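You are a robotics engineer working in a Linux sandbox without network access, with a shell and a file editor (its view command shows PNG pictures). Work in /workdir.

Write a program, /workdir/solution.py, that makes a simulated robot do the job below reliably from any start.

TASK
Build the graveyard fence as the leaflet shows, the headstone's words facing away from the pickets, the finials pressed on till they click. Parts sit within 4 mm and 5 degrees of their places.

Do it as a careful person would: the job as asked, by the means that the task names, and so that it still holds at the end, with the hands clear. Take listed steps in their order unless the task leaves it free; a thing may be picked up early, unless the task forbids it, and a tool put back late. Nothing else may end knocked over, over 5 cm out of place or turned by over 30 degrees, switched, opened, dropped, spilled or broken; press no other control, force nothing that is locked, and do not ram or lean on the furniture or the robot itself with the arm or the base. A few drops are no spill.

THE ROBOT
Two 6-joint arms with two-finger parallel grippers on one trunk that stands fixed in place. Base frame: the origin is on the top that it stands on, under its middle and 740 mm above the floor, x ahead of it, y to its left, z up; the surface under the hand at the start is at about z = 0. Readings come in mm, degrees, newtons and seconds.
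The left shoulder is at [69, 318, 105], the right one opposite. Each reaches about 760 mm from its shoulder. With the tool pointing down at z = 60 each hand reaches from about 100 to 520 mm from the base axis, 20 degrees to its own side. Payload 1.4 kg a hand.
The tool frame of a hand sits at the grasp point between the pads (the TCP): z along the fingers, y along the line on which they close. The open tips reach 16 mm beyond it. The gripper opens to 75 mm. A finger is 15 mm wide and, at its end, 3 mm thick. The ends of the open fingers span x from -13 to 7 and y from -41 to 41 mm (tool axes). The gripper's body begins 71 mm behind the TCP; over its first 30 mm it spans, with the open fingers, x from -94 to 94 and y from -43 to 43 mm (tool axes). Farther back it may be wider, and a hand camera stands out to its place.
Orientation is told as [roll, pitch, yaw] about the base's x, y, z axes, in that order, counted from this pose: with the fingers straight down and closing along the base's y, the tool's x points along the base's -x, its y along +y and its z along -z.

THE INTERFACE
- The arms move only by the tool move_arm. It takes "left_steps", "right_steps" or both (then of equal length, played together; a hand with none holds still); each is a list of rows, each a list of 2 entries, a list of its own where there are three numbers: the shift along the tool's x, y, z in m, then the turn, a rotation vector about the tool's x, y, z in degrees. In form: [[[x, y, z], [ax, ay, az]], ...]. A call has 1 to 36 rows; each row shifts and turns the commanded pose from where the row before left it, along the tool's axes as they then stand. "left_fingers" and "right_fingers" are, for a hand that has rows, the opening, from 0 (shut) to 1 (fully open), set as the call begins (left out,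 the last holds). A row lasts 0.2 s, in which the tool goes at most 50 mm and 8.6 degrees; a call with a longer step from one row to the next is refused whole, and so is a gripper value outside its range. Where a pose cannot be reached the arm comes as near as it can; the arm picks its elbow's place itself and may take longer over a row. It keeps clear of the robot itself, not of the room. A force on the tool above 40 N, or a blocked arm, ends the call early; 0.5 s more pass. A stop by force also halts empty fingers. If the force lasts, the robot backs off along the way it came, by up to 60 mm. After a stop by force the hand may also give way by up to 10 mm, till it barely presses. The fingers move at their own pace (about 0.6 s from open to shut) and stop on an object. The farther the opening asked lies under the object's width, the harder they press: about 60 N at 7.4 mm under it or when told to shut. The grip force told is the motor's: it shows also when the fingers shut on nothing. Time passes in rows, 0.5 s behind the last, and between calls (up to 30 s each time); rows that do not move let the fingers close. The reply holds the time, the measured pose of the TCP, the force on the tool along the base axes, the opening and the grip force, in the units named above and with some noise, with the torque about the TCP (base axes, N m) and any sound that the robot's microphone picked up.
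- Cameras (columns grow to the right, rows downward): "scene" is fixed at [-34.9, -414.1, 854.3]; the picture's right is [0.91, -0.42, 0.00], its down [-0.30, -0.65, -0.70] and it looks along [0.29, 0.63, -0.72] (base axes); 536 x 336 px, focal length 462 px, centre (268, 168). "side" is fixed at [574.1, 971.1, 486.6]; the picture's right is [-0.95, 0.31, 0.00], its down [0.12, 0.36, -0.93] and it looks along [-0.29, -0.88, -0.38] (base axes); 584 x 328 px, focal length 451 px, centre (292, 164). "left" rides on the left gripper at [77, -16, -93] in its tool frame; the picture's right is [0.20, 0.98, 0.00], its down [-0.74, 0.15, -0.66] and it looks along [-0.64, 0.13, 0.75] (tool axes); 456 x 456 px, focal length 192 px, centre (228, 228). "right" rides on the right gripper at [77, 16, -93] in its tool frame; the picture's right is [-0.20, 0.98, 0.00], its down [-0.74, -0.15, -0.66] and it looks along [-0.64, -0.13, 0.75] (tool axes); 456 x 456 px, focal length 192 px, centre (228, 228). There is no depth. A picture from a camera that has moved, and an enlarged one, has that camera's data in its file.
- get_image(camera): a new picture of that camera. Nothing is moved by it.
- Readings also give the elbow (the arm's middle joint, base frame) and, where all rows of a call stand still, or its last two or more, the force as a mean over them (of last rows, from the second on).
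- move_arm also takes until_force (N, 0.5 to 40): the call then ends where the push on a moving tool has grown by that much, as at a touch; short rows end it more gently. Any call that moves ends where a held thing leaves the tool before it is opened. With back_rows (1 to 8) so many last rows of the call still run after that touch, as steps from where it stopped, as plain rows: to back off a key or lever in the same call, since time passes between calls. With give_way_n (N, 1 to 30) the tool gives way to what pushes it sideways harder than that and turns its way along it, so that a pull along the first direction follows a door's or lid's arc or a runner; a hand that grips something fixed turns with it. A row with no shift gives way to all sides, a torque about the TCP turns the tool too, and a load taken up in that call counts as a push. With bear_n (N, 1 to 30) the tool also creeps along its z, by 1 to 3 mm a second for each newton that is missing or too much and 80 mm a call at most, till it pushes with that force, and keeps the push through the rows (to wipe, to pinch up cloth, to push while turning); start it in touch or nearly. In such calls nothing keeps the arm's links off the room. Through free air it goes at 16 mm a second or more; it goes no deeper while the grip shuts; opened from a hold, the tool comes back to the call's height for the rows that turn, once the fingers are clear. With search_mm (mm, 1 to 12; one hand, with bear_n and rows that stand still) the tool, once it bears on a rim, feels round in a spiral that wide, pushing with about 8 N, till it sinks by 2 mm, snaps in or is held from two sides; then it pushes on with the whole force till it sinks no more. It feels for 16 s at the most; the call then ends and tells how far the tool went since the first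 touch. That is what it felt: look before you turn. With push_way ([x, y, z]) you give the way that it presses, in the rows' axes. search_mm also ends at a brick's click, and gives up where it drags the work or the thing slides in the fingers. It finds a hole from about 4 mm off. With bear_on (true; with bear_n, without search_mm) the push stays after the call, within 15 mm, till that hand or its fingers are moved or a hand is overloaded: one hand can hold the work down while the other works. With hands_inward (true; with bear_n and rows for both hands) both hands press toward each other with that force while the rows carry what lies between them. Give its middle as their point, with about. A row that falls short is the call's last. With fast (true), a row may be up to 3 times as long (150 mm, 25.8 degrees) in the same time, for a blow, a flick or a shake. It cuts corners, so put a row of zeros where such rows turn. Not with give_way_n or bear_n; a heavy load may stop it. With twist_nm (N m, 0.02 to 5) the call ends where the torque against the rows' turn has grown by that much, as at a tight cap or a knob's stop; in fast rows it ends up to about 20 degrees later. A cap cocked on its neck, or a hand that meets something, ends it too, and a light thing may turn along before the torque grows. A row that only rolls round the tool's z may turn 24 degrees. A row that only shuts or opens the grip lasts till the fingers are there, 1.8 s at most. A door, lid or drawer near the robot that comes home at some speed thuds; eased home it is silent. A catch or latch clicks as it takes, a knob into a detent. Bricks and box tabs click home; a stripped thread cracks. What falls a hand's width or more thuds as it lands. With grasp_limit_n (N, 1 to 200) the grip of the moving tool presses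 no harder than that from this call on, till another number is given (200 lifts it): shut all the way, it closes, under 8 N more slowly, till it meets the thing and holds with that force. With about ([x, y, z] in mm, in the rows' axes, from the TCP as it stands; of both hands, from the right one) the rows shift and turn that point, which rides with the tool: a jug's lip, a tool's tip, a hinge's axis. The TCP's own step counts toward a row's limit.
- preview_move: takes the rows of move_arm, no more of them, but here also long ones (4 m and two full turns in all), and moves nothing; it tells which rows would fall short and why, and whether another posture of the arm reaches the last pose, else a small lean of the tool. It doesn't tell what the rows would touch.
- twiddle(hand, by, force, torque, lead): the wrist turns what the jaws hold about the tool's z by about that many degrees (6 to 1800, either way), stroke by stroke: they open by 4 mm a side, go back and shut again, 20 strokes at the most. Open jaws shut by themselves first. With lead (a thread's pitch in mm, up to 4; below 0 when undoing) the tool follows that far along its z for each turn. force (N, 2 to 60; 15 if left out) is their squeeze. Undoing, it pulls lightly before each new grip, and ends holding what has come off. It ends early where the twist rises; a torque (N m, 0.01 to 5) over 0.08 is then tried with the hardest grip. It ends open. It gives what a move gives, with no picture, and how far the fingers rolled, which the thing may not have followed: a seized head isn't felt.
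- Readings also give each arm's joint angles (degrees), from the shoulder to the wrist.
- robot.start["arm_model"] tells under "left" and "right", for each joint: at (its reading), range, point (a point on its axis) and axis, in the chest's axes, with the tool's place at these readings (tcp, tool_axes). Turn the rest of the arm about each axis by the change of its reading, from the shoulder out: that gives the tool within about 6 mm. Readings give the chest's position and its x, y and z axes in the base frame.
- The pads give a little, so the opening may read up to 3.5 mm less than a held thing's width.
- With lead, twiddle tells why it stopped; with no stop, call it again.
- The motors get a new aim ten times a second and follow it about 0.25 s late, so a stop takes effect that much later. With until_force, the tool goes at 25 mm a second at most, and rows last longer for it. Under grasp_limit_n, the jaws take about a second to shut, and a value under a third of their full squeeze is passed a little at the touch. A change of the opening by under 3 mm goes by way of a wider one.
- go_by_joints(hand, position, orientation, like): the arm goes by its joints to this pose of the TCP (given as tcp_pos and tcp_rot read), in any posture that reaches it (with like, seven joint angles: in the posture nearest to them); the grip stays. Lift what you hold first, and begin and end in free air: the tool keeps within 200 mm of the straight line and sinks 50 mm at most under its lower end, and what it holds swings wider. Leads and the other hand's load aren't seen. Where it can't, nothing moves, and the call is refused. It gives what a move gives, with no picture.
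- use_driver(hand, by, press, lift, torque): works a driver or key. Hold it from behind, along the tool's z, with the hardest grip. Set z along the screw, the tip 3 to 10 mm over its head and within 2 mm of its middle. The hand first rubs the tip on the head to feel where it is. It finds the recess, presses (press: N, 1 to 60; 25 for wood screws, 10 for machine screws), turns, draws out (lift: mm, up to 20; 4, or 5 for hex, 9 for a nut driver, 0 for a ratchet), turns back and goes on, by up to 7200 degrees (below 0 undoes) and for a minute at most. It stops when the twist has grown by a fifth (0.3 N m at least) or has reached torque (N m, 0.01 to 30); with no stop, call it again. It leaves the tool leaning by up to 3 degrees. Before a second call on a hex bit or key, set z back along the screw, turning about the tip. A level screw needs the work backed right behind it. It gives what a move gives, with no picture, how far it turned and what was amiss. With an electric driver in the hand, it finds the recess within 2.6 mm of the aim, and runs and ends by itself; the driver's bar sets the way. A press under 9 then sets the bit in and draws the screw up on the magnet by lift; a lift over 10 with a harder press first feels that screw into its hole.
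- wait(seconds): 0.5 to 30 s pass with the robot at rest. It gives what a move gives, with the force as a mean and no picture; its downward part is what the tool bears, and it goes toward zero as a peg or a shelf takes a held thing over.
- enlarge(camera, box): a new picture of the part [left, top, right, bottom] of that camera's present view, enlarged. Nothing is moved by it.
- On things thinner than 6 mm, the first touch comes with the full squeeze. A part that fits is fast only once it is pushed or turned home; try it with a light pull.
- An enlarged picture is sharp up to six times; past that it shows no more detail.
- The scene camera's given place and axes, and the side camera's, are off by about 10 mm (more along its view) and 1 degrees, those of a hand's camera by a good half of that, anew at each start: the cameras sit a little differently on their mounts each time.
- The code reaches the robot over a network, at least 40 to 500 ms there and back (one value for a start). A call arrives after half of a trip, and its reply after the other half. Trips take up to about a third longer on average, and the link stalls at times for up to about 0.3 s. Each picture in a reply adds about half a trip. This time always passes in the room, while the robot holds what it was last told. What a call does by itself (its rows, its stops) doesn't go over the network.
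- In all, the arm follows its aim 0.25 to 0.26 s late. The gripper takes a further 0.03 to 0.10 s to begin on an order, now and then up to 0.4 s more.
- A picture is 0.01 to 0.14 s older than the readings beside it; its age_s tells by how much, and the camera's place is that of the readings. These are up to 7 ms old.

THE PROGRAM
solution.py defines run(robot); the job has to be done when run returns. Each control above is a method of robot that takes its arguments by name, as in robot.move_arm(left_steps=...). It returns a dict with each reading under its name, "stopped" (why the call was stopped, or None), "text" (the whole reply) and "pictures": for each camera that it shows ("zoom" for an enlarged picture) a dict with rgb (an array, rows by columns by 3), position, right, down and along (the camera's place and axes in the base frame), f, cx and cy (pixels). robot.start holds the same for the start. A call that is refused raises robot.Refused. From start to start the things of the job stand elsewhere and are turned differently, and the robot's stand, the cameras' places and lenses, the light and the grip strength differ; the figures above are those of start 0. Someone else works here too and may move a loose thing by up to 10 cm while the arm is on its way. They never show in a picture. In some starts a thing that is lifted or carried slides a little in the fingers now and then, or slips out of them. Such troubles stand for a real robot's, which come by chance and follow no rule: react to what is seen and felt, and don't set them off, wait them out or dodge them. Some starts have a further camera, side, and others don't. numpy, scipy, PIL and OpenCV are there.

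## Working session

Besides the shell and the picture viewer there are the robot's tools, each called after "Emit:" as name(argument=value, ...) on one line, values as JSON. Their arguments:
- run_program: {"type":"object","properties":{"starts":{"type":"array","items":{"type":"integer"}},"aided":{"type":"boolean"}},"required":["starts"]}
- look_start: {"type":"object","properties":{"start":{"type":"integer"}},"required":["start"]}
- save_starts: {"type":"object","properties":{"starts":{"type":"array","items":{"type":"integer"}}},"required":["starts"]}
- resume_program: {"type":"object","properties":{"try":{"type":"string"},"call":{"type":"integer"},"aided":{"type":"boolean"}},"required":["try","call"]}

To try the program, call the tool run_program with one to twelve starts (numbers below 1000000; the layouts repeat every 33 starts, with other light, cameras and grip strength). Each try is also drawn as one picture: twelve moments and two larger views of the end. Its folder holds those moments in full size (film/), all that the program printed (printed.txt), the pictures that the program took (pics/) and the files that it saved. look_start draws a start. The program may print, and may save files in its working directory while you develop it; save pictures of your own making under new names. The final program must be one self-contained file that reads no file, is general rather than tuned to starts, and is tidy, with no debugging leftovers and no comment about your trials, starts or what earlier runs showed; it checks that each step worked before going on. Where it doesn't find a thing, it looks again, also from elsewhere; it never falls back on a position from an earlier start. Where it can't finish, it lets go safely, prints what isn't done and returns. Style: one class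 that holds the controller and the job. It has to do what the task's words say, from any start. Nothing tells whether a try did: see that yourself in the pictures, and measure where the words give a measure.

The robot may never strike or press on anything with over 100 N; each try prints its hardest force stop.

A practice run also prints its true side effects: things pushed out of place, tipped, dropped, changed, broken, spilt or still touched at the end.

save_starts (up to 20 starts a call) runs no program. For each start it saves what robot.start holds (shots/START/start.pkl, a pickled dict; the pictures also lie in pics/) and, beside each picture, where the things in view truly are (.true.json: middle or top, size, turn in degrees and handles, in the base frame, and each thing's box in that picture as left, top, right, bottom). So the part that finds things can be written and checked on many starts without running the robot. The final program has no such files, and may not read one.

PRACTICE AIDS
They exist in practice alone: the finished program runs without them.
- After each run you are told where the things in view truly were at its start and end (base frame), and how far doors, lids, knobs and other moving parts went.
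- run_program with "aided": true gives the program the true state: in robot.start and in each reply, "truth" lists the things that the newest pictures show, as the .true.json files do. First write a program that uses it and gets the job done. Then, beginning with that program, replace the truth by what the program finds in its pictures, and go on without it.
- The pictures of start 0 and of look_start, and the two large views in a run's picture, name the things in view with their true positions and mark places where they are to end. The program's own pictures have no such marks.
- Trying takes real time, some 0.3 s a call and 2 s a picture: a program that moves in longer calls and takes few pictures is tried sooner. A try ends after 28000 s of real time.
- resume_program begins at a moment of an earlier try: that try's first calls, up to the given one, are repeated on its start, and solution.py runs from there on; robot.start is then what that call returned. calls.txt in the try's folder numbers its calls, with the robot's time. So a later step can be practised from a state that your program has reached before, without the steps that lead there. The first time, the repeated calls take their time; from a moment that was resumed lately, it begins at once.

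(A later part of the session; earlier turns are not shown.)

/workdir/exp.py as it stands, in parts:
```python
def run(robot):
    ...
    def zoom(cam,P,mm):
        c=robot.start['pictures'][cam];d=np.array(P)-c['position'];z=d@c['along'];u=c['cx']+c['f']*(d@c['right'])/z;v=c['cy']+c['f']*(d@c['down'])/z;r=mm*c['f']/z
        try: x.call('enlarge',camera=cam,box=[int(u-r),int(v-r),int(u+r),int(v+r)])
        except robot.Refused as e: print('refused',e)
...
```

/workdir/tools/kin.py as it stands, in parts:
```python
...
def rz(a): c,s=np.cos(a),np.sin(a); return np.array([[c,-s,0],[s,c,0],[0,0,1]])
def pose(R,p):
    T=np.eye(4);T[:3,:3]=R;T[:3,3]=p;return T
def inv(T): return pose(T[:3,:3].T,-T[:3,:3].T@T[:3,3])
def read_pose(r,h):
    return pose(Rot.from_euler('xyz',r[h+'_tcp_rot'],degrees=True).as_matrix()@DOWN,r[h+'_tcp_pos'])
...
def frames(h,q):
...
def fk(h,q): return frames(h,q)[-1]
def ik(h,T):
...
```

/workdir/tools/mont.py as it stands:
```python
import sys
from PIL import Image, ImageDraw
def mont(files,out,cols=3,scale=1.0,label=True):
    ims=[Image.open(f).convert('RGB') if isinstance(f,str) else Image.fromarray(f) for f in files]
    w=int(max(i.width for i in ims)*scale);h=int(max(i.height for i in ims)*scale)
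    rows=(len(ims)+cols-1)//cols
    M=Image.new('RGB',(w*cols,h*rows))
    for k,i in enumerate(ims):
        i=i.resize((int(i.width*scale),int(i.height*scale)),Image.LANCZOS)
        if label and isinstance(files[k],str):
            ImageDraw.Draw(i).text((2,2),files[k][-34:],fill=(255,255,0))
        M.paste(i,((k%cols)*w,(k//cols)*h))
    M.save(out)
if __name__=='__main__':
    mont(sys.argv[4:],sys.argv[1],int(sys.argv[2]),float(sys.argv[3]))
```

View /workdir/v/a.png

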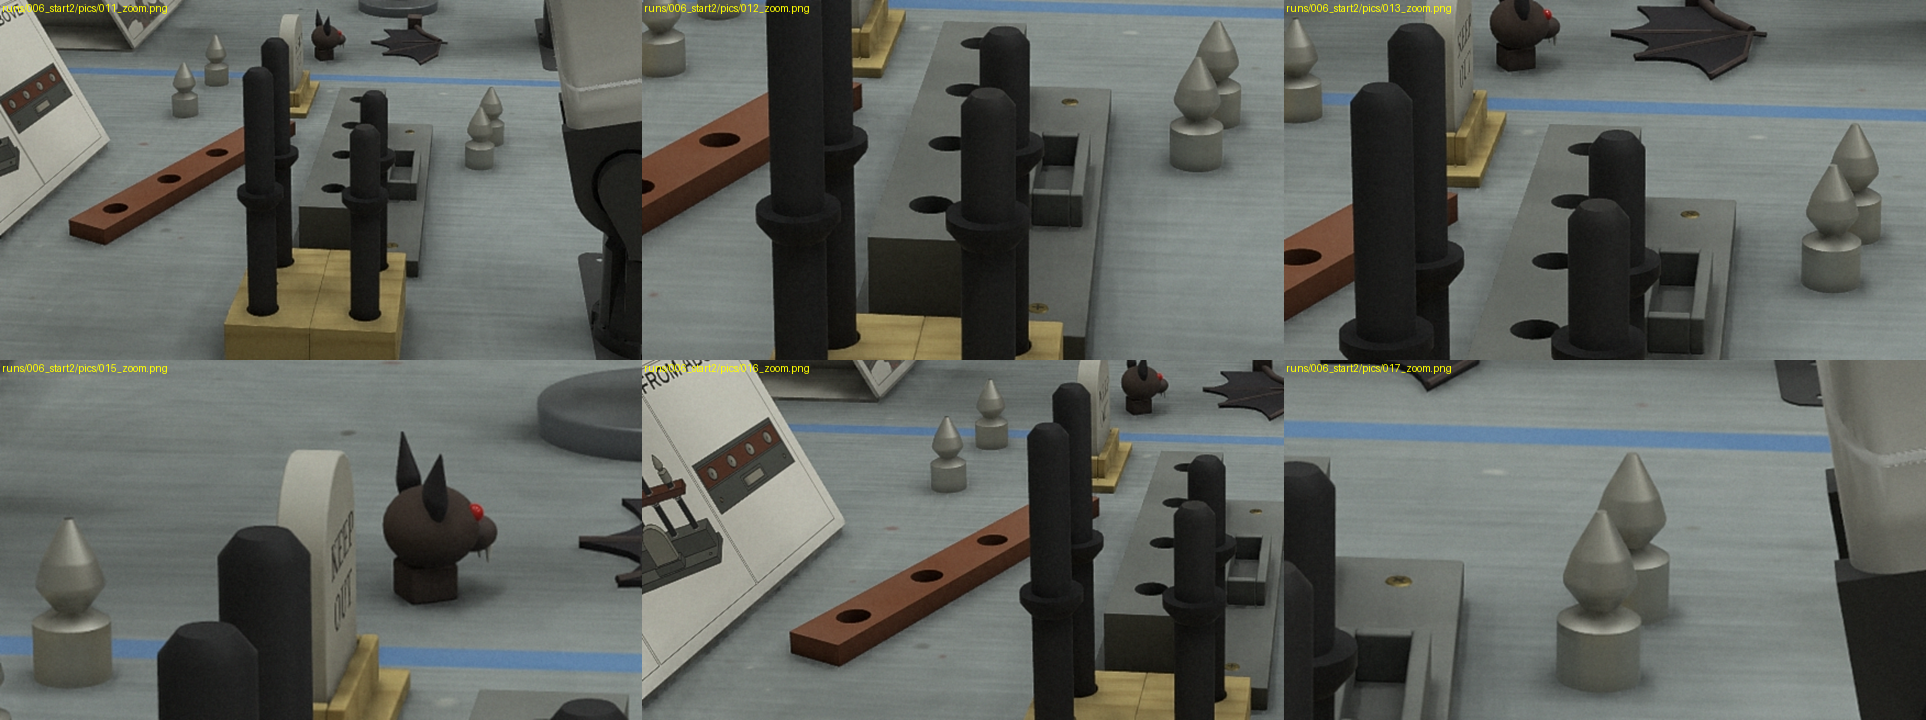

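```bash
cd /workdir && cat > tools/vis.py <<'E'
import numpy as np, cv2
from scipy.spatial import ConvexHull
from kin import *
def unit(v): return v/(np.linalg.norm(v,axis=-1,keepdims=True)+1e-12)
def carry(T,p): return np.asarray(p,float)@T[:3,:3].T+T[:3,3]
def twist(x): return pose(cv2.Rodrigues(np.radians(np.asarray(x[3:6],float)))[0],x[:3])
def circle(r,z,x=0,y=0,n=40):
    a=np.arange(n)*2*np.pi/n
    return np.c_[x+r*np.cos(a),y+r*np.sin(a),np.full(n,float(z))]
def rect(a,b,z,x=0,y=0): return np.array([[x+i*a/2,y+j*b/2,z] for i,j in((1,-1),(1,1),(-1,1),(-1,-1))],float)
def loft(loops,tone=0,step=4.,skip=()):
    """rows: point, tangent, normal, normal, outward, sharp, tone"""
    L=np.array(loops);mid=L.mean(1,keepdims=True)+0*L
    L=np.concatenate([mid[:1],L,mid[-1:]]);N=np.roll(L,-1,1)
    face=unit(np.cross(N[1:]-L[:-1],L[1:]-N[:-1]))
    keep=[i for i in range(len(loops)) if i not in skip]
    ring=np.stack([L[1:-1],N[1:-1],face[:-1],face[1:]],2)[keep].reshape(-1,4,3)
    rib=np.stack([L[1:-2],L[2:-1],face[1:-1],np.roll(face[1:-1],1,1)],2).reshape(-1,4,3)
    E=np.concatenate([ring,rib]);k=(np.linalg.norm(E[:,1]-E[:,0],axis=1)/step+.537).astype(int).clip(1)
    t=np.concatenate([(np.arange(n)+.5)/n for n in k])[:,None];a,b,m,n=np.repeat(E,k,0).transpose(1,0,2)
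    return np.c_[a+t*(b-a),unit(b-a),m,n,unit(m+n),(m*n).sum(1)<.3,np.full(len(a),tone)]
def spot(r,z,x,y,tone,n=20):
    p=circle(r,z,x,y,n);o=unit(p-[x,y,z]);up=0*p+[0,0,1]
    return np.c_[p,np.cross(up,o),up,up,o,np.ones(n),np.full(n,tone)]
def hull(loops):
    return np.unique(ConvexHull(np.concatenate(loops)).equations.round(5),axis=0)
def box(a,b,z0,z1,x=0,y=0): return [rect(a,b,z0,x,y),rect(a,b,z1,x,y)]
def lathe(pr,n=40): return [circle(r,z,n=n) for r,z in pr]
def frame(a,b,w,z0,z1,x=0):
    e=loft([rect(a+2*w,b+2*w,z0,x),rect(a+2*w,b+2*w,z1,x),rect(a,b,z1,x),rect(a,b,z0,x)],step=3)
    return e,[box(w,b+2*w,z0,z1,x+s*(a+w)/2) for s in(-1,1)]+[box(a,w,z0,z1,x,s*(b+w)/2) for s in(-1,1)]
D=dict(pw=80,pl=248,pt=10,px=-17,rw=35,rl=238,rh=40,hr=8.8,pitch=60,sx=-41,sa=16,sb=58,sw=4,sh=24,scx=-41,scy=105,scr=4,
  bw=90,bl=94,bh=36,ow=38,ol=90,ot=6,oa=16,ob=58,owl=4,oh=21,
  kr=8,cr=12.5,c0=88,c1=94,c2=99,ch=5,ctr=5,rhr=9.5,rpitch=60,
  fr=11.5,f1=16,fnr=5.5,f2=21,fbr=10,f3=30,ftr=1.5,hw=56,ht=14,hh=76)
def make(name,D=D,solids=True):
    d=type('d',(),D)
    if name=='base':
        p=box(d.pw,d.pl,0,d.pt,d.px);r=box(d.rw,d.rl,d.pt,d.rh);fe,fs=frame(d.sa,d.sb,d.sw,d.pt,d.sh,d.sx)
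        e=[loft(p,step=6),loft(r,step=6),fe]+[spot(d.hr,d.rh,0,d.pitch*k,1) for k in(-1.5,-.5,.5,1.5)]+[spot(d.scr,d.pt,d.scx,d.scy*k,2,10) for k in(-1,1)];s=[p,r]+fs
    if name=='block':
        p=box(d.bw,d.bl,0,d.bh);e=[loft(p,2)];s=[p]
    if name=='holder':
        p=box(d.ow,d.ol,0,d.ot);fe,fs=frame(d.oa,d.ob,d.owl,d.ot,d.oh);e=[loft(p,2),fe];s=[p]+fs
    if name in('tall','short'):
        h=165 if name=='tall' else 135
        pr=[(d.ctr,0),(d.kr,d.ch),(d.kr,d.c0),(d.cr,d.c1),(d.cr,d.c2),(d.kr,d.c2),(d.kr,h-d.ch),(d.ctr,h)]
        e=[loft(lathe(pr),1,skip=(2,5))];e[0][:,15]=0;s=[lathe([pr[1],pr[6],pr[7]],10),lathe(pr[2:5],10)]
    if name=='rail':
        p=box(32,240,0,12);e=[loft(p,2,6)]+[spot(d.rhr,12,0,d.rpitch*k,0) for k in(-1.5,-.5,.5,1.5)];s=[p]
    if name=='finial':
        pr=[(d.fr,0),(d.fr,d.f1),(d.fnr,d.f2),(d.fbr,d.f3),(d.ftr,48)]
        e=[loft(lathe(pr),0,2,skip=(2,))];s=[lathe(pr[:3],10),lathe(pr[2:],10)]
    if name=='stone':
        a=np.linspace(0,np.pi,25);yz=np.r_[[[d.hw/2,0]],np.c_[d.hw/2*np.cos(a),d.hh-d.hw/2+d.hw/2*np.sin(a)],[[-d.hw/2,0]]]
        p=[np.c_[np.full(len(yz),x),yz] for x in(-d.ht/2,d.ht/2)];e=[loft(p,0,3)];s=[p]
    return dict(edges=np.concatenate(e),solids=[hull(x) for x in s] if solids else None)
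def cam_pose(c): 
    R=np.c_[c['right'],c['down'],c['along']];u,_,v=np.linalg.svd(R)
    return pose(u@v,c['position'])
def project(c,p): return p[...,:2]/p[...,2:]*c['f']+[c['cx']-.5,c['cy']-.5]
def blocked(p,eye,planes,grow):
    a=p@planes[:,:3].T+planes[:,3]-grow;b=planes[:,:3]@eye+planes[:,3]-grow
    with np.errstate(all='ignore'): t=a/(a-b)
    return (np.where(a>0,np.where(b>0,2,t),0).max(1)<np.where((b>0)&(a<=0),t,1).min(1))
def outline(c,C,things,k):
    """indices of visible samples of thing k"""
    sh,T=things[k];E=sh['edges'];eye=carry(inv(T),C[:3,3]);v=unit(eye-E[:,:3])
    f1=(v*E[:,6:9]).sum(1);f2=(v*E[:,9:12]).sum(1)
    sil=f1*f2<0
    i=np.flatnonzero(sil|(E[:,15]>0)&(f1>0)&(f2>0))
    M=inv(C)@T;p=carry(M,E[i,:3]);uv=project(c,p);h,w=c['rgb'].shape[:2]
    ok=(p[:,2]>15)&(uv>3).all(1)&(uv<[w-4,h-4]).all(1)&(np.abs((v[i]*E[i,3:6]).sum(1))<.97);i=i[ok]
    for j,(s2,T2) in things.items():
        if not len(i): break
        A=inv(T2);p=carry(A@T,E[i,:3]);e=carry(A,C[:3,3]);ok=np.ones(len(i),bool)
        for pl in s2['solids']: ok&=~blocked(p,e,pl,-.15 if j==k else .8)
        i=i[ok]
    p=carry(M,E[i,:3]);uv=project(c,p)
    t=unit(project(c,p+.1*E[i,3:6]@M[:3,:3].T)-uv);n=np.c_[-t[:,1],t[:,0]]
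    n*=np.where(((project(c,p+.1*E[i,12:15]@M[:3,:3].T)-uv)*n).sum(1)<0,-1,1)[:,None]
    tone=np.where(sil[i]|((E[i,6:9]*E[i,9:12]).sum(1)>.9999),E[i,16],0)
    return i,uv,n,tone
def channels(c):
    if 'ch' not in c:
        l=np.log(c['rgb'].astype(np.float32)+20)
        c['ch']=np.dstack([cv2.GaussianBlur(np.log(c['rgb'].astype(np.float32).mean(2)+60)*1.5,(0,0),.6),cv2.GaussianBlur(l[...,0]-l[...,2],(0,0),.9)])
    return c['ch']
def strength(c,uv,n,tone,reach):
    s=np.arange(-reach-1,reach+1.01,.5);t=np.c_[n[:,1],-n[:,0]];P=0
    for k in(-1.2,0,1.2):
        g=(uv[:,None]+k*t[:,None]+s[:,None]*n[:,None]).astype(np.float32)
        P=P+cv2.remap(channels(c),g[...,0],g[...,1],cv2.INTER_CUBIC,borderMode=cv2.BORDER_REPLICATE)/3
    G=P[:,2:]-P[:,:-2];S=np.hypot(G[...,0],G[...,1])
    S=np.where((tone==1)[:,None],G[...,0].clip(0),S);S=np.where((tone==2)[:,None]&(G[...,1]>0),0,S)
    return s[1:-1],S
def match(c,uv,n,tone,reach,low=.025):
    s,S=strength(c,uv,n,tone,reach)
    a,b,d=S[:,:-2],S[:,1:-1],S[:,2:];s=s[1:-1]
    pk=(b>a)&(b>=d)&(b>low);sc=pk*np.sqrt(b)/(1+(s/(.6*reach))**2)
    j=sc.argmax(1);r=np.arange(len(j));a,b,d=a[r,j],b[r,j],d[r,j]
    return pk[r,j],s[j]+.25*(a-d)/(a-2*b+d-1e-9),b
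def draw(c,C,things,scale=2):
    im=cv2.resize(c['rgb'],None,fx=scale,fy=scale,interpolation=cv2.INTER_CUBIC)
    for k in things:
        if not len(things[k][0]['edges']): continue
        i,uv,n,tone=outline(c,C,things,k)
        for u in uv: 
            x,y=np.round((u+.5)*scale-.5).astype(int);im[y,x]=(0,255,0)
    return im
E
cat > tools/cal1.py <<'E'
import pickle,sys
from vis import *
from mont import mont
from scipy.optimize import least_squares
np.set_printoptions(precision=2,suppress=True,linewidth=200)
def handsolid(w=75):
    S=[]
    for s in(-1,1):
        S.append(hull([np.array([[x,s*(w/2+y),z] for x,y,z in[(12,-8,26),(-15,-8,26),(12,12,26),(-15,12,26),(18,-10,-66),(18,36,-66),(-100,-10,-66),(-100,36,-66)]],float)]))
    S.append(hull(box(110,160,-200,-52,-50)))
    return dict(edges=np.zeros((0,17)),solids=S)
def world(truth,D=D):
    th={};kinds={}
    by=round(np.mean([t['centre'][1] for t in truth if 'picket' in t['name']]))
    def add(k,kind,T): th[k]=[make(kind,D),T];kinds[k]=kind
    add('base','base',pose(np.eye(3),[260,by-200,0]));add('block','block',pose(np.eye(3),[250,by,0]));add('holder','holder',pose(np.eye(3),[330,by-410,0]))
    for j,t in enumerate(truth):
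        k={'short picket':'short','tall picket':'tall','fence cross rail':'rail','small headstone':'stone','finial':'finial'}.get(t['name'])
        if k: add(k+str(j),k,pose(rz(np.radians(t['yaw']+90)) if k in('rail','stone') else np.eye(3),t['centre'][:2]+[t['foot_top_z'][0]]))
    return th,kinds
def gather(c,C,th,keys):
    o=[outline(c,C,th,k) for k in keys]
    P=np.concatenate([carry(th[k][1],th[k][0]['edges'][x[0],:3]) for k,x in zip(keys,o)])
    return (P,)+tuple(np.concatenate([x[j] for x in o]) for j in(1,2,3))
def coarse(c,C,th,keys,R=40):
    P,uv,n,tone=gather(c,C,th,keys);ch=cv2.GaussianBlur(channels(c),(0,0),1.5)
    gx=cv2.Sobel(ch,-1,1,0)/8;gy=cv2.Sobel(ch,-1,0,1)/8;best=(-1,)
    maps=[]
    for a in np.arange(8)*np.pi/8:
        g=np.linalg.norm(gx*np.cos(a)+gy*np.sin(a),axis=2);o=np.linalg.norm(-gx*np.sin(a)+gy*np.cos(a),axis=2)
        m=((g-o)/(g+o+.03)).clip(0).astype(np.float32);maps.append(np.pad(m,R+40))
    b=np.round(np.arctan2(n[:,1],n[:,0])/np.pi*8).astype(int)%8
    for roll in(-6,-3,0,3,6):
        for dz in(-24,-12,0,12):
            C2=C@twist([0,0,dz,0,0,roll]);u=np.round(project(c,carry(inv(C2),P))).astype(int).clip(-39,np.array(c['rgb'].shape[1::-1])+38)+40
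            S=sum(maps[k][y:y+2*R+1,x:x+2*R+1] for k,(x,y) in zip(b[::2],u[::2]))
            if S.max()>best[0]: best=(S.max(),C2,np.array(np.unravel_index(S.argmax(),S.shape))[::-1]-R)
    _,C2,sh=best;tg=project(c,carry(inv(C2),P))+sh
    r=least_squares(lambda x:np.r_[(project(c,carry(inv(C2@twist(x)),P))-tg).ravel()/np.sqrt(len(P)),x[:3]/10],np.zeros(6))
    return C2@twist(r.x)
def fine(c,C,th,keys,reaches=(10,6,4,3,2),hand=None):
    for reach in reaches:
        if hand is not None: th['hand'][1]=C@hand
        P,uv,n,tone=gather(c,C,th,keys);ok,s,b=match(c,uv,n,tone,reach);P,n,tg=P[ok],n[ok],(uv+s[:,None]*n)[ok]
        r=least_squares(lambda x:np.r_[((project(c,carry(inv(C@twist(x)),P))-tg)*n).sum(1),x/100],np.zeros(6),loss='cauchy',f_scale=reach/6)
        C=C@twist(r.x)
    return C,(np.abs(r.fun[:-6])<.7).sum()/len(ok),np.median(np.abs(r.fun))
if __name__=='__main__':
  for run in sys.argv[1:]:
    log=pickle.load(open(f'../runs/{run}/log.pkl','rb'));th,kinds=world(log[0][2]['truth']);keys=list(th);views=[];ims=[]
    for n,k,r,cmd in log:
        if 'left_tcp_pos' in r:last=r
        if n=='get_image':
            c=r['pictures']['left'];C=cam_pose(c);H=inv(C)@read_pose(last,'left');th['hand']=[handsolid(),C@H]
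            C1=coarse(c,C,th,keys);C1,q,m=fine(c,C1,th,keys,hand=H)
            d=inv(C)@C1;print(len(views),round(q,2),round(m,2),d[:3,3],Rot.from_matrix(d[:3,:3]).as_rotvec(degrees=True))
            views.append(dict(c=c,C=C1,H=H,q=q,read=last,cmd=cmd['left']))
            if len(ims)<2: ims.append(draw(c,C1,th))
    pickle.dump(views,open(f'../v/views_{run}.pkl','wb'));mont(ims,'../v/a.png',2)
E
cd tools && time python3 cal1.py 006_start2
```

```text
0 0.58 0.38 [ 3.07  2.89 25.18] [1.72 2.89 3.05]
1 0.61 0.45 [11.1   9.68 19.06] [ 4.28 -0.8  -2.43]
2 0.57 0.47 [ 2.18  4.05 18.32] [3.31 1.37 0.22]
3 0.65 0.39 [-4.81  5.56 21.84] [2.5  3.27 1.71]
4 0.6 0.33 [-9.68  9.85 16.59] [ 1.83  0.78 -2.35]
5 0.55 0.5 [-4.14 14.55 32.25] [4.57 2.99 2.02]
6 0.59 0.47 [13.02  3.41 19.61] [ 2.13 -1.92 -2.52]
7 0.63 0.43 [  2.32 -14.4   15.72] [-2.46 -0.83 -2.11]
8 0.66 0.34 [ 5.79 -7.7  18.02] [ 2.05 -3.01 -1.41]
9 0.65 0.33 [ 2.46 -5.07 19.13] [-0.41 -1.13 -2.62]
10 0.63 0.46 [ -3.41 -16.21  18.25] [-2.57 -0.67 -1.35]
11 0.64 0.44 [16.24 -8.91 20.83] [ 1.79 -3.9  -2.38]
12 0.67 0.44 [ -0.84 -21.34  14.31] [-1.31 -2.2  -1.72]
13 0.6 0.44 [18.12 -4.84 21.45] [ 2.07 -3.67 -2.48]
14 0.51 0.6 [17.8   7.22 20.24] [ 3.83 -0.66 -0.28]
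15 0.64 0.48 [ -5.5  -18.18  15.98] [-2.25 -1.19 -1.51]
16 0.43 0.67 [ 5.39 -6.45 16.  ] [0.68 0.92 1.77]
17 0.67 0.37 [-3.51  1.44 17.64] [2.38 2.66 1.25]
18 0.48 0.57 [-0.32  5.92 24.7 ] [1.31 2.27 0.96]
19 0.58 0.49 [ 4.04 -3.11 22.02] [2.57 1.58 0.22]
20 0.64 0.39 [-11.3    6.27  19.43] [3.56 2.71 0.26]
21 0.58 0.49 [12.72  7.89 28.51] [4.18 0.67 0.72]
22 0.59 0.41 [ 4.43 11.38 30.08] [3.29 1.65 1.05]
23 0.63 0.41 [10.39 13.18 18.49] [ 5.24  0.37 -1.04]
24 0.62 0.41 [ 0.83  4.62 17.71] [3.42 1.25 0.39]
25 0.62 0.42 [-0.48  3.45 17.29] [ 3.01  1.25 -0.73]
26 0.66 0.33 [ 0.39  4.45 22.36] [1.94 3.02 2.33]
27 0.64 0.44 [ 3.71  2.69 18.25] [3.21 0.95 0.17]
28 0.58 0.46 [ 8.26 15.94 19.93] [ 5.01  0.56 -1.71]
29 0.49 0.51 [ 2.56  8.74 27.69] [2.21 2.24 0.7 ]
30 0.67 0.41 [  4.96 -14.39  21.06] [-2.91 -0.81 -2.61]
31 0.65 0.41 [14.38 -9.14 19.72] [ 1.16 -3.62 -2.68]
32 0.68 0.39 [  9.3  -14.12  16.08] [ 0.27 -3.05 -2.78]
33 0.68 0.42 [  0.65 -16.23  14.21] [-1.61 -1.99 -2.38]
34 0.62 0.47 [ -5.97 -18.5   16.09] [-2.54 -1.72 -1.32]
35 0.65 0.46 [ -3.39 -17.62  17.46] [-0.93 -1.89 -0.94]
real	0m16.119s
user	0m18.565s
sys	0m0.764s
```

View /workdir/v/a.png

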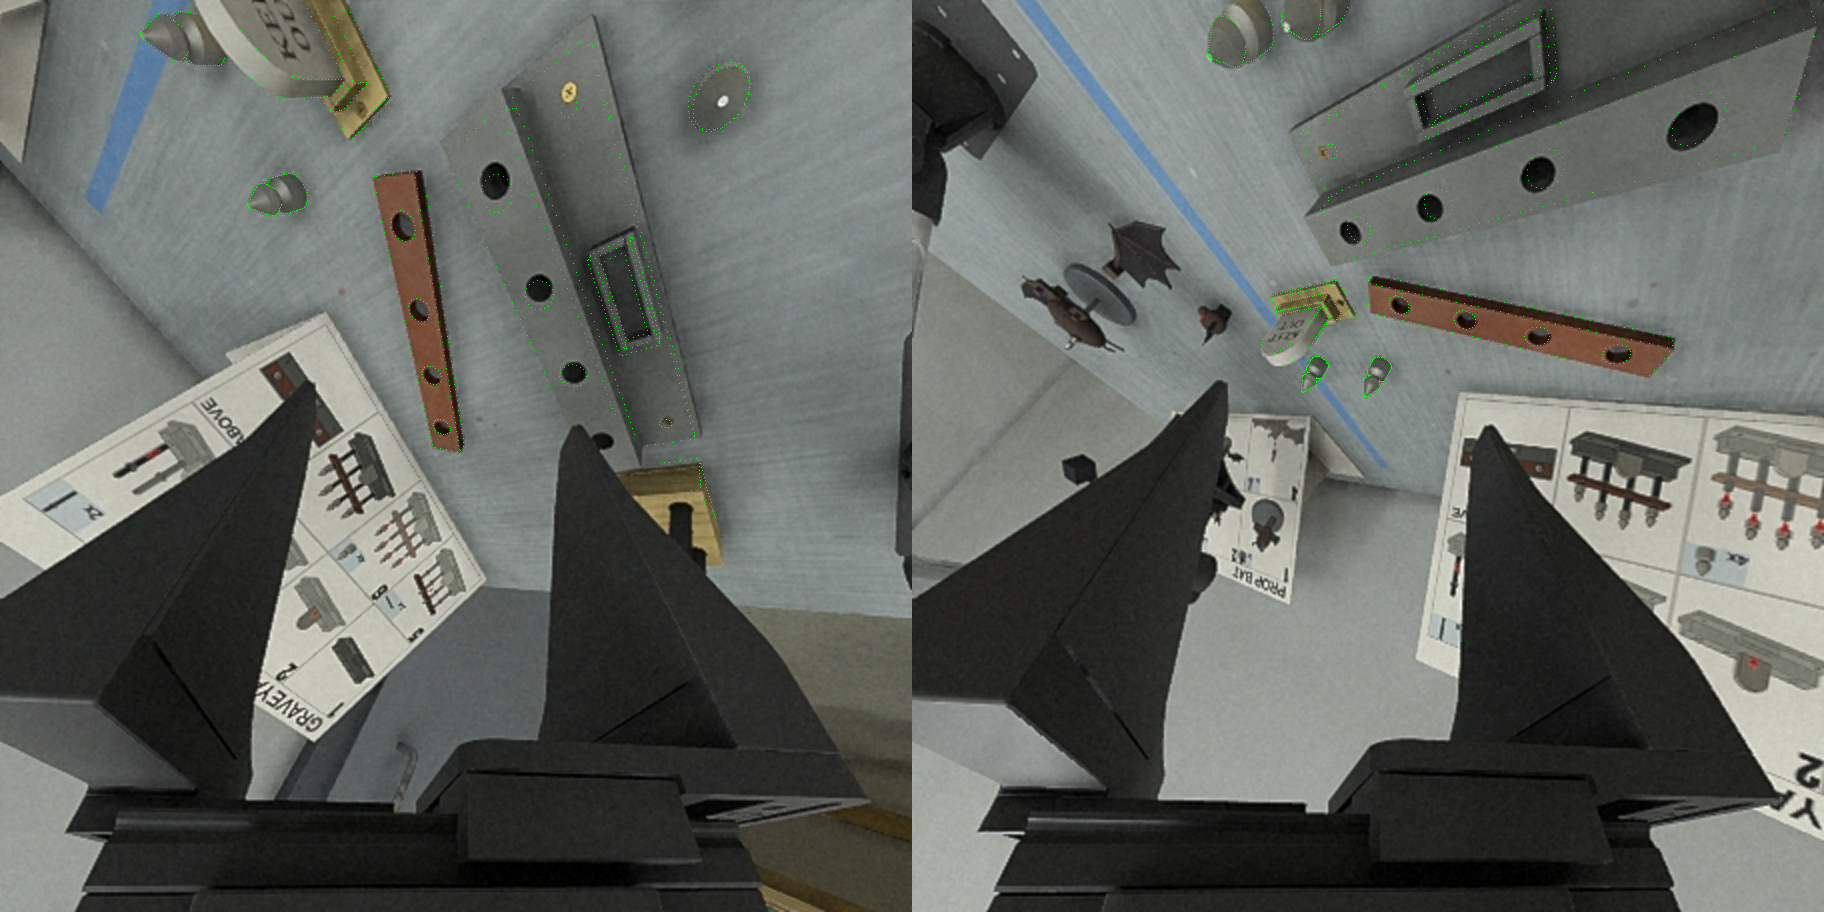

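```bash
cd /workdir/tools && python3 cal1.py 006_start11 | awk '{printf "%s ", $2}'; cat > cal2.py <<'E'
from cal1 import *
import json
def zoomviews(log,th,keys,lo,hi):
    out=[]
    for cam in('scene','side'):
        cs=[r['pictures']['zoom'] for n,k,r,cmd in log[lo:hi] if n=='enlarge' and k['camera']==cam]
        c=log[0][2]['pictures'][cam];C=coarse(c,cam_pose(c),th,keys,20);C,q,m=fine(c,C,th,keys,(4,3,2))
        for reach in(12,8,5,3):
            G=[]
            for c in cs:
                P,uv,n,tone=gather(c,C,th,keys)
                if not len(P): continue
                ok,s,b=match(c,uv,n,tone,reach);G.append((c,P[ok],n[ok],(uv+s[:,None]*n)[ok]))
            r=least_squares(lambda x:np.concatenate([((project(c,carry(inv(C@twist(x)),P))-tg)*n).sum(1) for c,P,n,tg in G]),np.zeros(6),loss='cauchy',f_scale=reach/5);C=C@twist(r.x)
        print(cam,q,np.median(np.abs(r.fun)),(inv(cam_pose(c))@C)[:3,3])
        out.append(dict(cs=cs,C=C,H=None))
    return out
Ws=[]
for run in('006_start2','006_start11'):
    log=pickle.load(open(f'../runs/{run}/log.pkl','rb'));th,kinds=world(log[0][2]['truth']);V=pickle.load(open(f'../v/views_{run}.pkl','rb'))
    for v in V: v['cs']=[v['c']]
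    V+=zoomviews(log,th,list(th),4,19)[:2 if run=='006_start2' else 1];Ws.append((th,kinds,V,run))
names=list(D);nd=len(names)+2;HS=handsolid();off=np.zeros(2)
for it,reach in enumerate((5,5,4,4,3,3,2,2,2)):
    sh={k:make(k,D) for k in set(Ws[0][1].values())};dP={}
    for k in sh: dP[k]=np.stack([(make(k,{**D,n:D[n]+1e-4},False)['edges'][:,:3]-sh[k]['edges'][:,:3])/1e-4 for n in names],2)
    N=nd+sum(6*len(w[1])+6*len(w[2]) for w in Ws);A=np.eye(N)*1e-3;A[:nd,:nd]+=np.eye(nd)*1;g=np.zeros(N);o=nd;res=[]
    for th,kinds,V,run in Ws:
        for j,k in enumerate(kinds):
            th[k][0]=sh[kinds[k]]
            fix=[2,5] if kinds[k] in('tall','short') else [2,3,4,5] if kinds[k]=='finial' else [2,3,4]
            for f in fix:A[o+6*j+f,o+6*j+f]+=1e9
        for vi,v in enumerate(V):
            C=v['C'];t2=dict(th)
            if v['H'] is not None:t2['hand']=[HS,C@v['H']]
            for c in v['cs']:
                rc=reach*(2 if c['f']>600 else 1)
                for j,k in enumerate(kinds):
                    i,uv,n,tone=outline(c,C,t2,k)
                    if not len(i):continue
                    ok,s,b=match(c,uv,n,tone,rc);i,uv,n,s,b=i[ok],uv[ok],n[ok],s[ok],b[ok]
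                    M=inv(C)@th[k][1];pl=th[k][0]['edges'][i,:3];p=carry(M,pl)
                    gp=c['f']/p[:,2:]*np.c_[n,-(n*p[:,:2]).sum(1)/p[:,2]];gl=gp@M[:3,:3]
                    J=np.c_[np.einsum('ni,nid->nd',gl,dP[kinds[k]][i]),n*(v['H'] is not None),gl,np.radians(np.cross(pl,gl)),-gp,-np.radians(np.cross(p,gp))]
                    ix=np.r_[:nd,o+6*j:o+6*j+6,o+6*len(kinds)+6*vi:o+6*len(kinds)+6*vi+6]
                    w=np.minimum(b/.1,1)/(1+(s/(rc/5))**2);A[np.ix_(ix,ix)]+=J.T@(J*w[:,None]);g[ix]+=J.T@(w*s);res.append(s)
        o+=6*len(kinds)+6*len(V)
    x=np.linalg.solve(A,g);o=nd;off+=x[nd-2:nd]
    for n,d in zip(names,x):D[n]+=d
    for th,kinds,V,run in Ws:
        for k in kinds: th[k][1]=th[k][1]@twist(x[o:o+6]);o+=6
        for v in V:
            v['C']=v['C']@twist(x[o:o+6]);o+=6
            if v['H'] is not None: v['c']['cx']+=x[nd-2];v['c']['cy']+=x[nd-1]
    print(it,np.median(np.abs(np.concatenate(res))),off)
print({k:round(float(v),2) for k,v in D.items()})
for th,kinds,V,run in Ws:
    for k in kinds: print(k,th[k][1][:3,3],Rot.from_matrix(th[k][1][:3,:3]).as_rotvec(degrees=True))
    pickle.dump([dict(C=v['C'],told=cam_pose(v['c']),read=v['read'],cmd=v['cmd']) for v in V if v['H'] is not None],open(f'../v/poses_{run}.pkl','wb'))
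th,kinds,V,run=Ws[0]
mont([draw(V[-2]['cs'][i],V[-2]['C'],th,1.7) for i in(1,3)]+[draw(V[-1]['cs'][i],V[-1]['C'],th,1.7) for i in(1,3)],'../v/a.png',2)
E
time python3 cal2.py
```

```text
0.43 0.65 0.53 0.57 0.59 0.46 0.59 0.62 0.56 0.57 0.6 0.53 0.58 0.48 0.56 0.62 0.47 0.59 0.56 0.52 0.55 0.48 0.48 0.63 0.42 0.58 0.51 0.59 0.62 0.57 0.58 0.59 0.59 0.62 0.63 0.61 scene 0.7813455657492355 0.8544955061243211 [ 6.55 -9.04 14.62]
side 0.6516257465162575 0.6267490892263834 [-0.07 -8.75 -6.32]
scene 0.7198966408268734 0.9160955849847262 [  2.67 -12.86  -7.58]
side 0.6879014989293362 0.6347811276445187 [-0.29 -6.03  9.61]
0 0.6004323251545429 [-0.16  0.35]
1 0.4768174756318331 [-0.22  0.46]
2 0.4275566190481186 [-0.23  0.39]
3 0.3685808703303337 [-0.21  0.33]
4 0.29805679619312286 [-0.14  0.19]
5 0.24795421957969666 [-0.06  0.03]
6 0.21109511703252792 [-0.05 -0.03]
7 0.18841883540153503 [-0.06 -0.04]
8 0.17657773196697235 [-0.08 -0.04]
{'pw': 83.98, 'pl': 250.29, 'pt': 12.1, 'px': -15.98, 'rw': 38.19, 'rl': 240.68, 'rh': 43.97, 'hr': 7.79, 'pitch': 60.18, 'sx': -40.13, 'sa': 15.37, 'sb': 57.33, 'sw': 4.67, 'sh': 25.36, 'scx': -40.09, 'scy': 105.29, 'scr': 3.52, 'bw': 91.97, 'bl': 92.11, 'bh': 33.47, 'ow': 39.74, 'ol': 89.97, 'ot': 5.74, 'oa': 14.7, 'ob': 56.57, 'owl': 4.82, 'oh': 18.78, 'kr': 7.79, 'cr': 12.19, 'c0': 87.82, 'c1': 94.22, 'c2': 98.07, 'ch': 4.03, 'ctr': 4.88, 'rhr': 8.42, 'rpitch': 60.14, 'fr': 11.45, 'f1': 17.09, 'fnr': 5.76, 'f2': 20.66, 'fbr': 10.28, 'f3': 29.35, 'ftr': 1.74, 'hw': 55.75, 'ht': 13.52, 'hh': 75.87}
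base [252.91 133.34   0.  ] [-0.   -0.    1.92]
block [239.99 338.56   0.  ] [-0.   -0.    1.87]
holder [333.79 -69.77   0.  ] [-0.   0.   1.9]
short0 [211.03 365.83   6.04] [ 0.09  0.06 -0.  ]
tall1 [267.22 367.56   5.97] [-0.04  0.02 -0.  ]
tall2 [269.11 311.83   5.96] [-0.01  0.02 -0.  ]
short3 [212.86 309.29   5.93] [-0.09  0.    0.  ]
rail4 [374.17 119.83  -0.  ] [  0.    -0.   -21.84]
stone5 [333.8  -69.63   6.  ] [ 0.   -0.    1.77]
finial6 [ 415.64 -114.31   -0.  ] [-0.  0. -0.]
finial7 [158.03  61.91  -0.  ] [-0.  0.  0.]
finial8 [150.74  10.59   0.  ] [-0. -0.  0.]
finial9 [421.73 -24.91  -0.  ] [-0. -0. -0.]
base [255.11 113.69  -0.  ] [-0.   -0.   -1.07]
block [252.99 319.53   0.  ] [ 0.  -0.  -1.1]
holder [325.29 -93.37   0.  ] [-0.   -0.   -1.06]
short0 [225.45 348.25   6.03] [ 0.08  0.04 -0.  ]
tall1 [281.35 346.67   6.04] [-0.13  0.14 -0.  ]
tall2 [280.64 290.72   6.03] [-0.05  0.1  -0.  ]
short3 [224.34 291.82   6.03] [ 0.01  0.04 -0.  ]
rail4 [396.62  67.77  -0.  ] [ -0.    -0.   177.37]
stone5 [325.32 -93.3    6.  ] [-0.   -0.   -1.04]
finial6 [100.21  78.5    0.  ] [-0.  0.  0.]
finial7 [144.86 145.01   0.  ] [-0.  0.  0.]
finial8 [183.79 -90.92  -0.  ] [-0.  0. -0.]
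finial9 [ 234.55 -132.1     0.  ] [-0.  0. -0.]
real	0m36.857s
user	0m58.209s
sys	0m0.385s
```

View /workdir/v/a.png

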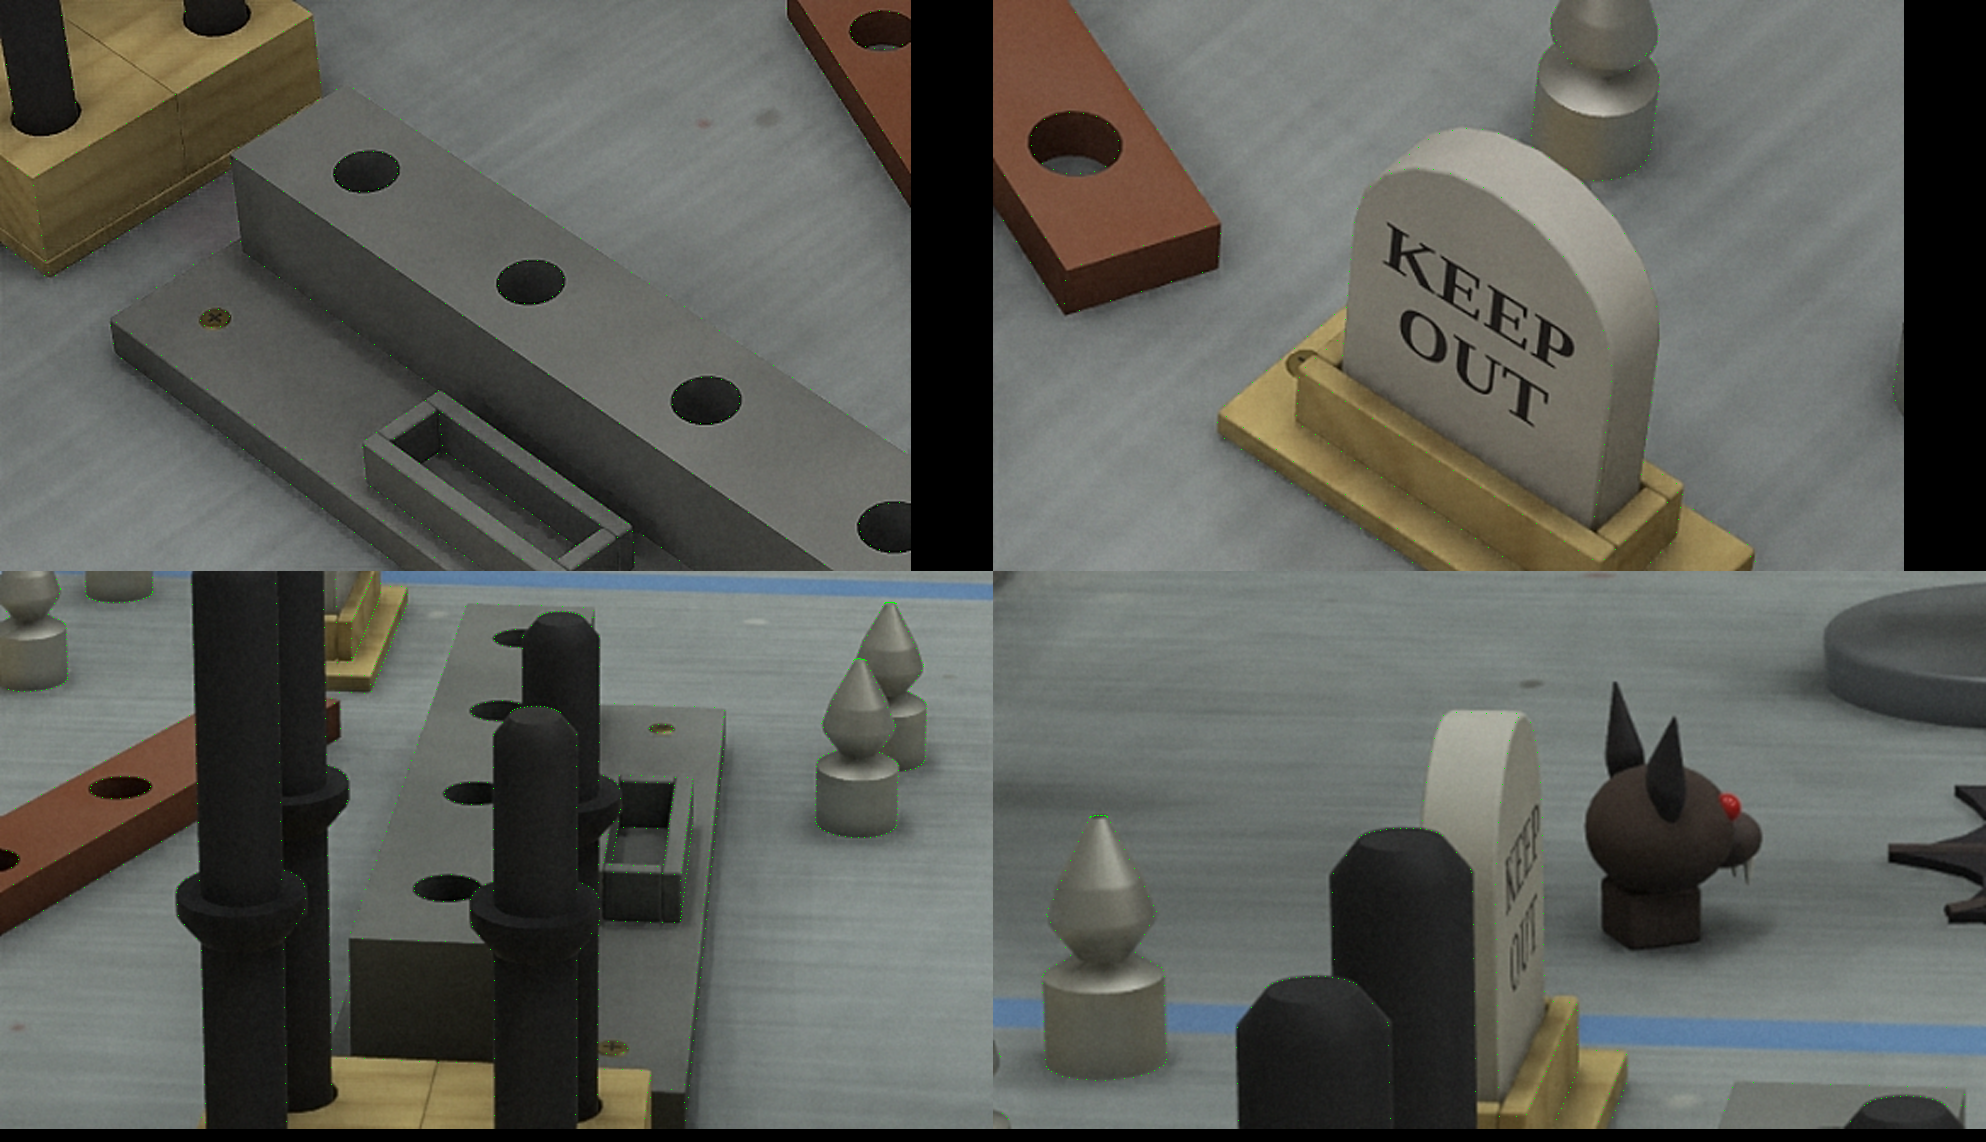

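```bash
cd /workdir/tools && python3 - <<'E'
import re
s=open('vis.py').read()
s=s.replace(s[s.index('D=dict('):s.index('def make')],'''D=dict(pw=84,pl=250,pt=12,px=-16,rw=38,rl=240,rh=44,hr=8.2,pitch=60,sx=-40,sa=15,sb=57,sw=5,sh=25.5,scx=-40,scy=105,scr=3.5,
  bw=92,bl=92,bh=34,ow=40,ol=90,ot=6,oa=15,ob=57,owl=5,oh=19,
  kr=8,cr=12.5,c0=88,c1=94,c2=98,ch=4,ctr=5,rhr=8.7,rpitch=60,
  fr=11.5,f1=17,fnr=5.7,f2=20.6,fbr=10.3,f3=29.3,ftr=1.7,hw=56,ht=14,hh=76)
''')
s=s.replace("np.log(c['rgb'].astype(np.float32).mean(2)+60)*1.5","c['rgb'].astype(np.float32).mean(2)/110")
open('vis.py','w').write(s)
s=open('cal1.py').read().replace('[260,by-200,0]','[256,by-205,0]');open('cal1.py','w').write(s)
s=open('cal2.py').read().replace("            for f in fix:","            if k=='base': fix=range(6)\n            for f in fix:");open('cal2.py','w').write(s)
E
python3 cal1.py 006_start2 006_start11 | awk '{printf "%s ", $2}'; python3 cal2.py | tail -28 | grep -v finial
cat > cal3.py <<'E'
import pickle,sys
from vis import *
from scipy.optimize import least_squares
np.set_printoptions(precision=2,suppress=True,linewidth=200)
def untwist(T): return np.r_[T[:3,3],Rot.from_matrix(T[:3,:3]).as_rotvec(degrees=True)]
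AX=[2,1,1,1,2,0]
def axes(h,F):
    s=-1 if h=='left' else 1
    return np.array([F[i][:3,AX[i]]*g for i,g in enumerate([s,1,1,1,-s,s])])
MASS=[(1,1.47,[0,0,132]),(2,.98,[122,0,54]),(3,.47,[57,0,55]),(4,.40,[0,0,0]),(5,.7,[45,0,0])]
def grav(h,q):
    F=frames(h,q);a=axes(h,F);t=np.zeros(6)
    for i,m,c in MASS:
        p=carry(F[i],c)
        for j in range(i+1): t[j]+=a[j]@np.cross(p-F[j][:3,3],[0,0,-9.81*m])/1000
    return t
if __name__=='__main__':
  for run in sys.argv[1:]:
    V=pickle.load(open(f'../v/poses_{run}.pkl','rb'));h='left'
    X=np.array([untwist(inv(read_pose(v['read'],h))@v['told']) for v in V]);print('told in tool',X.mean(0),X.std(0));X0=twist(np.median(X,0))
    Q=np.array([ik(h,v['told']@inv(X0)) for v in V]);G=np.array([grav(h,q) for q in Q]);dirn=np.sign(Q-np.r_[Q[:1],Q[:-1]])
    def res(x,e=None):
        Xc=X0@twist(x[:6]);dq=x[6:12]+x[12:18]*G+x[18:24]*np.tanh(G/.05)+x[24:30]*dirn+x[30:36]*(Q-Q.mean(0))/100+(0 if e is None else e)
        return np.array([untwist(inv(twist(x[36:42])@fk(h,q)@Xc)@v['C'])*[1,1,1,4,4,4] for q,v in zip(Q+dq,V)])
    for name,on in[('off',np.r_[:12]),('sag',np.r_[:18]),('gravlash',np.r_[:24]),('dirlash',np.r_[:18,24:30]),('both',np.r_[:30]),('gain',np.r_[:36]),('base',np.r_[:42])]:
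        def full(y): x=np.zeros(42);x[on]=y;return x
        r=least_squares(lambda y:np.r_[res(full(y)).ravel(),y*.03],np.zeros(len(on)),loss='soft_l1');x=full(r.x)
        print(name,res(x).std(0)/[1,1,1,4,4,4])
        if name in('both','base'):print(x.reshape(-1,6))
E
python3 cal3.py 006_start2 006_start11
```

```text
0.91 0.94 0.9 0.94 0.93 0.96 0.9 0.9 0.91 0.89 0.89 0.92 0.91 0.91 0.95 0.9 0.9 0.93 0.92 0.95 0.92 0.95 0.92 0.93 0.94 0.93 0.91 0.94 0.95 0.91 0.92 0.86 0.91 0.91 0.91 0.9 0.95 0.96 0.88 0.94 0.94 0.9 0.93 0.88 0.89 0.87 0.88 0.89 0.91 0.87 0.94 0.9 0.9 0.94 0.91 0.94 0.9 0.92 0.91 0.94 0.93 0.92 0.94 0.95 0.95 0.9 0.89 0.88 0.88 0.89 0.91 0.86 8 0.15086473524570465 [-0.12 -0.03]
{'pw': 84.16, 'pl': 250.42, 'pt': 11.97, 'px': -16.04, 'rw': 38.17, 'rl': 240.69, 'rh': 43.95, 'hr': 7.92, 'pitch': 60.18, 'sx': -40.17, 'sa': 15.44, 'sb': 57.41, 'sw': 4.61, 'sh': 25.43, 'scx': -40.12, 'scy': 105.39, 'scr': 3.59, 'bw': 91.97, 'bl': 92.05, 'bh': 33.46, 'ow': 39.77, 'ol': 89.95, 'ot': 5.72, 'oa': 14.81, 'ob': 56.66, 'owl': 4.8, 'oh': 18.86, 'kr': 7.88, 'cr': 12.27, 'c0': 87.88, 'c1': 94.06, 'c2': 98.04, 'ch': 4.07, 'ctr': 4.85, 'rhr': 8.5, 'rpitch': 60.15, 'fr': 11.48, 'f1': 17.06, 'fnr': 5.82, 'f2': 20.66, 'fbr': 10.3, 'f3': 29.31, 'ftr': 1.7, 'hw': 55.78, 'ht': 13.52, 'hh': 75.83}
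base [256. 120.   0.] [-0. -0.  0.]
block [249.96 325.59   0.  ] [-0.   -0.   -0.02]
holder [330.1  -85.69   0.  ] [-0.    0.    0.01]
short0 [221.92 353.74   6.  ] [ 0.04  0.03 -0.  ]
tall1 [278.09 353.63   6.  ] [-0.03  0.01 -0.  ]
tall2 [278.2  297.95   6.  ] [-0.01  0.01 -0.  ]
short3 [221.91 297.37   6.  ] [-0.07 -0.02  0.  ]
rail4 [376.77 102.42  -0.  ] [  0.    -0.   -23.76]
stone5 [330.09 -85.57   6.  ] [ 0.   -0.   -0.14]
base [256. 120.   0.] [ 0. -0. -0.]
block [250.01 325.77   0.  ] [ 0.   -0.   -0.02]
holder [330.03 -85.68   0.  ] [-0. -0.  0.]
short0 [221.95 354.     6.  ] [ 0.06  0.07 -0.  ]
tall1 [277.91 353.5    6.  ] [-0.14  0.14 -0.  ]
tall2 [278.25 297.59   6.  ] [-0.04  0.11  0.  ]
short3 [221.88 297.57   6.  ] [-0.03  0.08  0.  ]
rail4 [398.33  76.7   -0.  ] [ -0.    -0.   178.44]
stone5 [330.06 -85.59   6.  ] [-0.   -0.    0.04]
told in tool [ 77.51 -15.94 -93.56 -34.38 -27.98  74.6 ] [0.88 1.87 0.92 0.45 0.65 0.89]
off [1.24 1.49 1.23 0.37 0.25 0.23]
sag [1.15 1.5  1.21 0.37 0.24 0.24]
gravlash [1.13 1.52 1.18 0.37 0.24 0.25]
dirlash [1.12 1.37 1.08 0.33 0.19 0.17]
both [1.11 1.38 1.05 0.33 0.19 0.17]
[[ 0.43 -2.13 20.42  0.3   0.51  0.02]
 [-2.31  0.92 -0.21  1.05 -3.2  -2.13]
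 [ 0.    0.05 -0.06  0.29  0.25  0.  ]
 [ 0.    0.07 -0.21  1.05  0.    0.  ]
 [-0.21 -0.05  0.06 -0.08 -0.15 -0.17]
 [ 0.    0.    0.    0.    0.    0.  ]
 [ 0.    0.    0.    0.    0.    0.  ]]
gain [1.16 1.19 1.09 0.27 0.16 0.18]
base [0.21 0.25 0.39 0.09 0.08 0.07]
[[ 0.01 -0.45 19.49  0.32  0.82 -0.32]
 [-2.27  0.86 -0.94  1.52 -3.41 -0.93]
 [ 0.   -0.22  0.2   0.    3.68  0.  ]
 [ 0.    0.07 -0.94  1.52  0.04 -0.  ]
 [-0.17 -0.05 -0.01 -0.03 -0.12 -0.14]
 [ 0.09  3.75  0.29 -0.27  2.58 -0.01]
 [ 2.14  6.06 -6.63  0.33 -0.46 -1.54]]
told in tool [ 77.51 -16.45 -93.25 -34.36 -28.02  74.64] [0.82 1.41 0.77 0.39 0.55 0.67]
off [0.71 1.7  1.64 0.42 0.36 0.28]
sag [0.77 1.4  1.54 0.4  0.34 0.21]
gravlash [0.71 1.36 1.55 0.4  0.33 0.21]
dirlash [0.76 1.37 1.57 0.38 0.28 0.21]
both [0.68 1.33 1.58 0.39 0.27 0.21]
[[ 0.1   1.31 -5.6  -0.24 -0.48 -0.11]
 [ 1.27 -1.43 -1.77 -1.21  0.85 -0.07]
 [-0.    0.06  0.96  0.62 -1.8  -0.  ]
 [ 0.    0.24 -1.77 -1.21  0.15 -0.  ]
 [-0.01 -0.04 -0.02 -0.07 -0.11 -0.19]
 [ 0.    0.    0.    0.    0.    0.  ]
 [ 0.    0.    0.    0.    0.    0.  ]]
gain [0.67 0.99 1.48 0.37 0.23 0.15]
base [0.34 0.29 0.31 0.07 0.08 0.08]
[[ 0.5  -2.39 -2.3  -0.39 -0.56  0.01]
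 [-0.02  1.69 -1.5  -0.18 -0.55 -0.94]
 [ 0.   -0.36  0.47 -0.06  3.81 -0.  ]
 [-0.    0.09 -1.5  -0.18 -0.01 -0.  ]
 [-0.14 -0.05 -0.03 -0.06 -0.12 -0.21]
 [ 0.02  5.6  -0.08 -0.74  1.92  0.01]
 [-0.06 -0.6  -3.56 -0.12 -1.34  0.14]]
```

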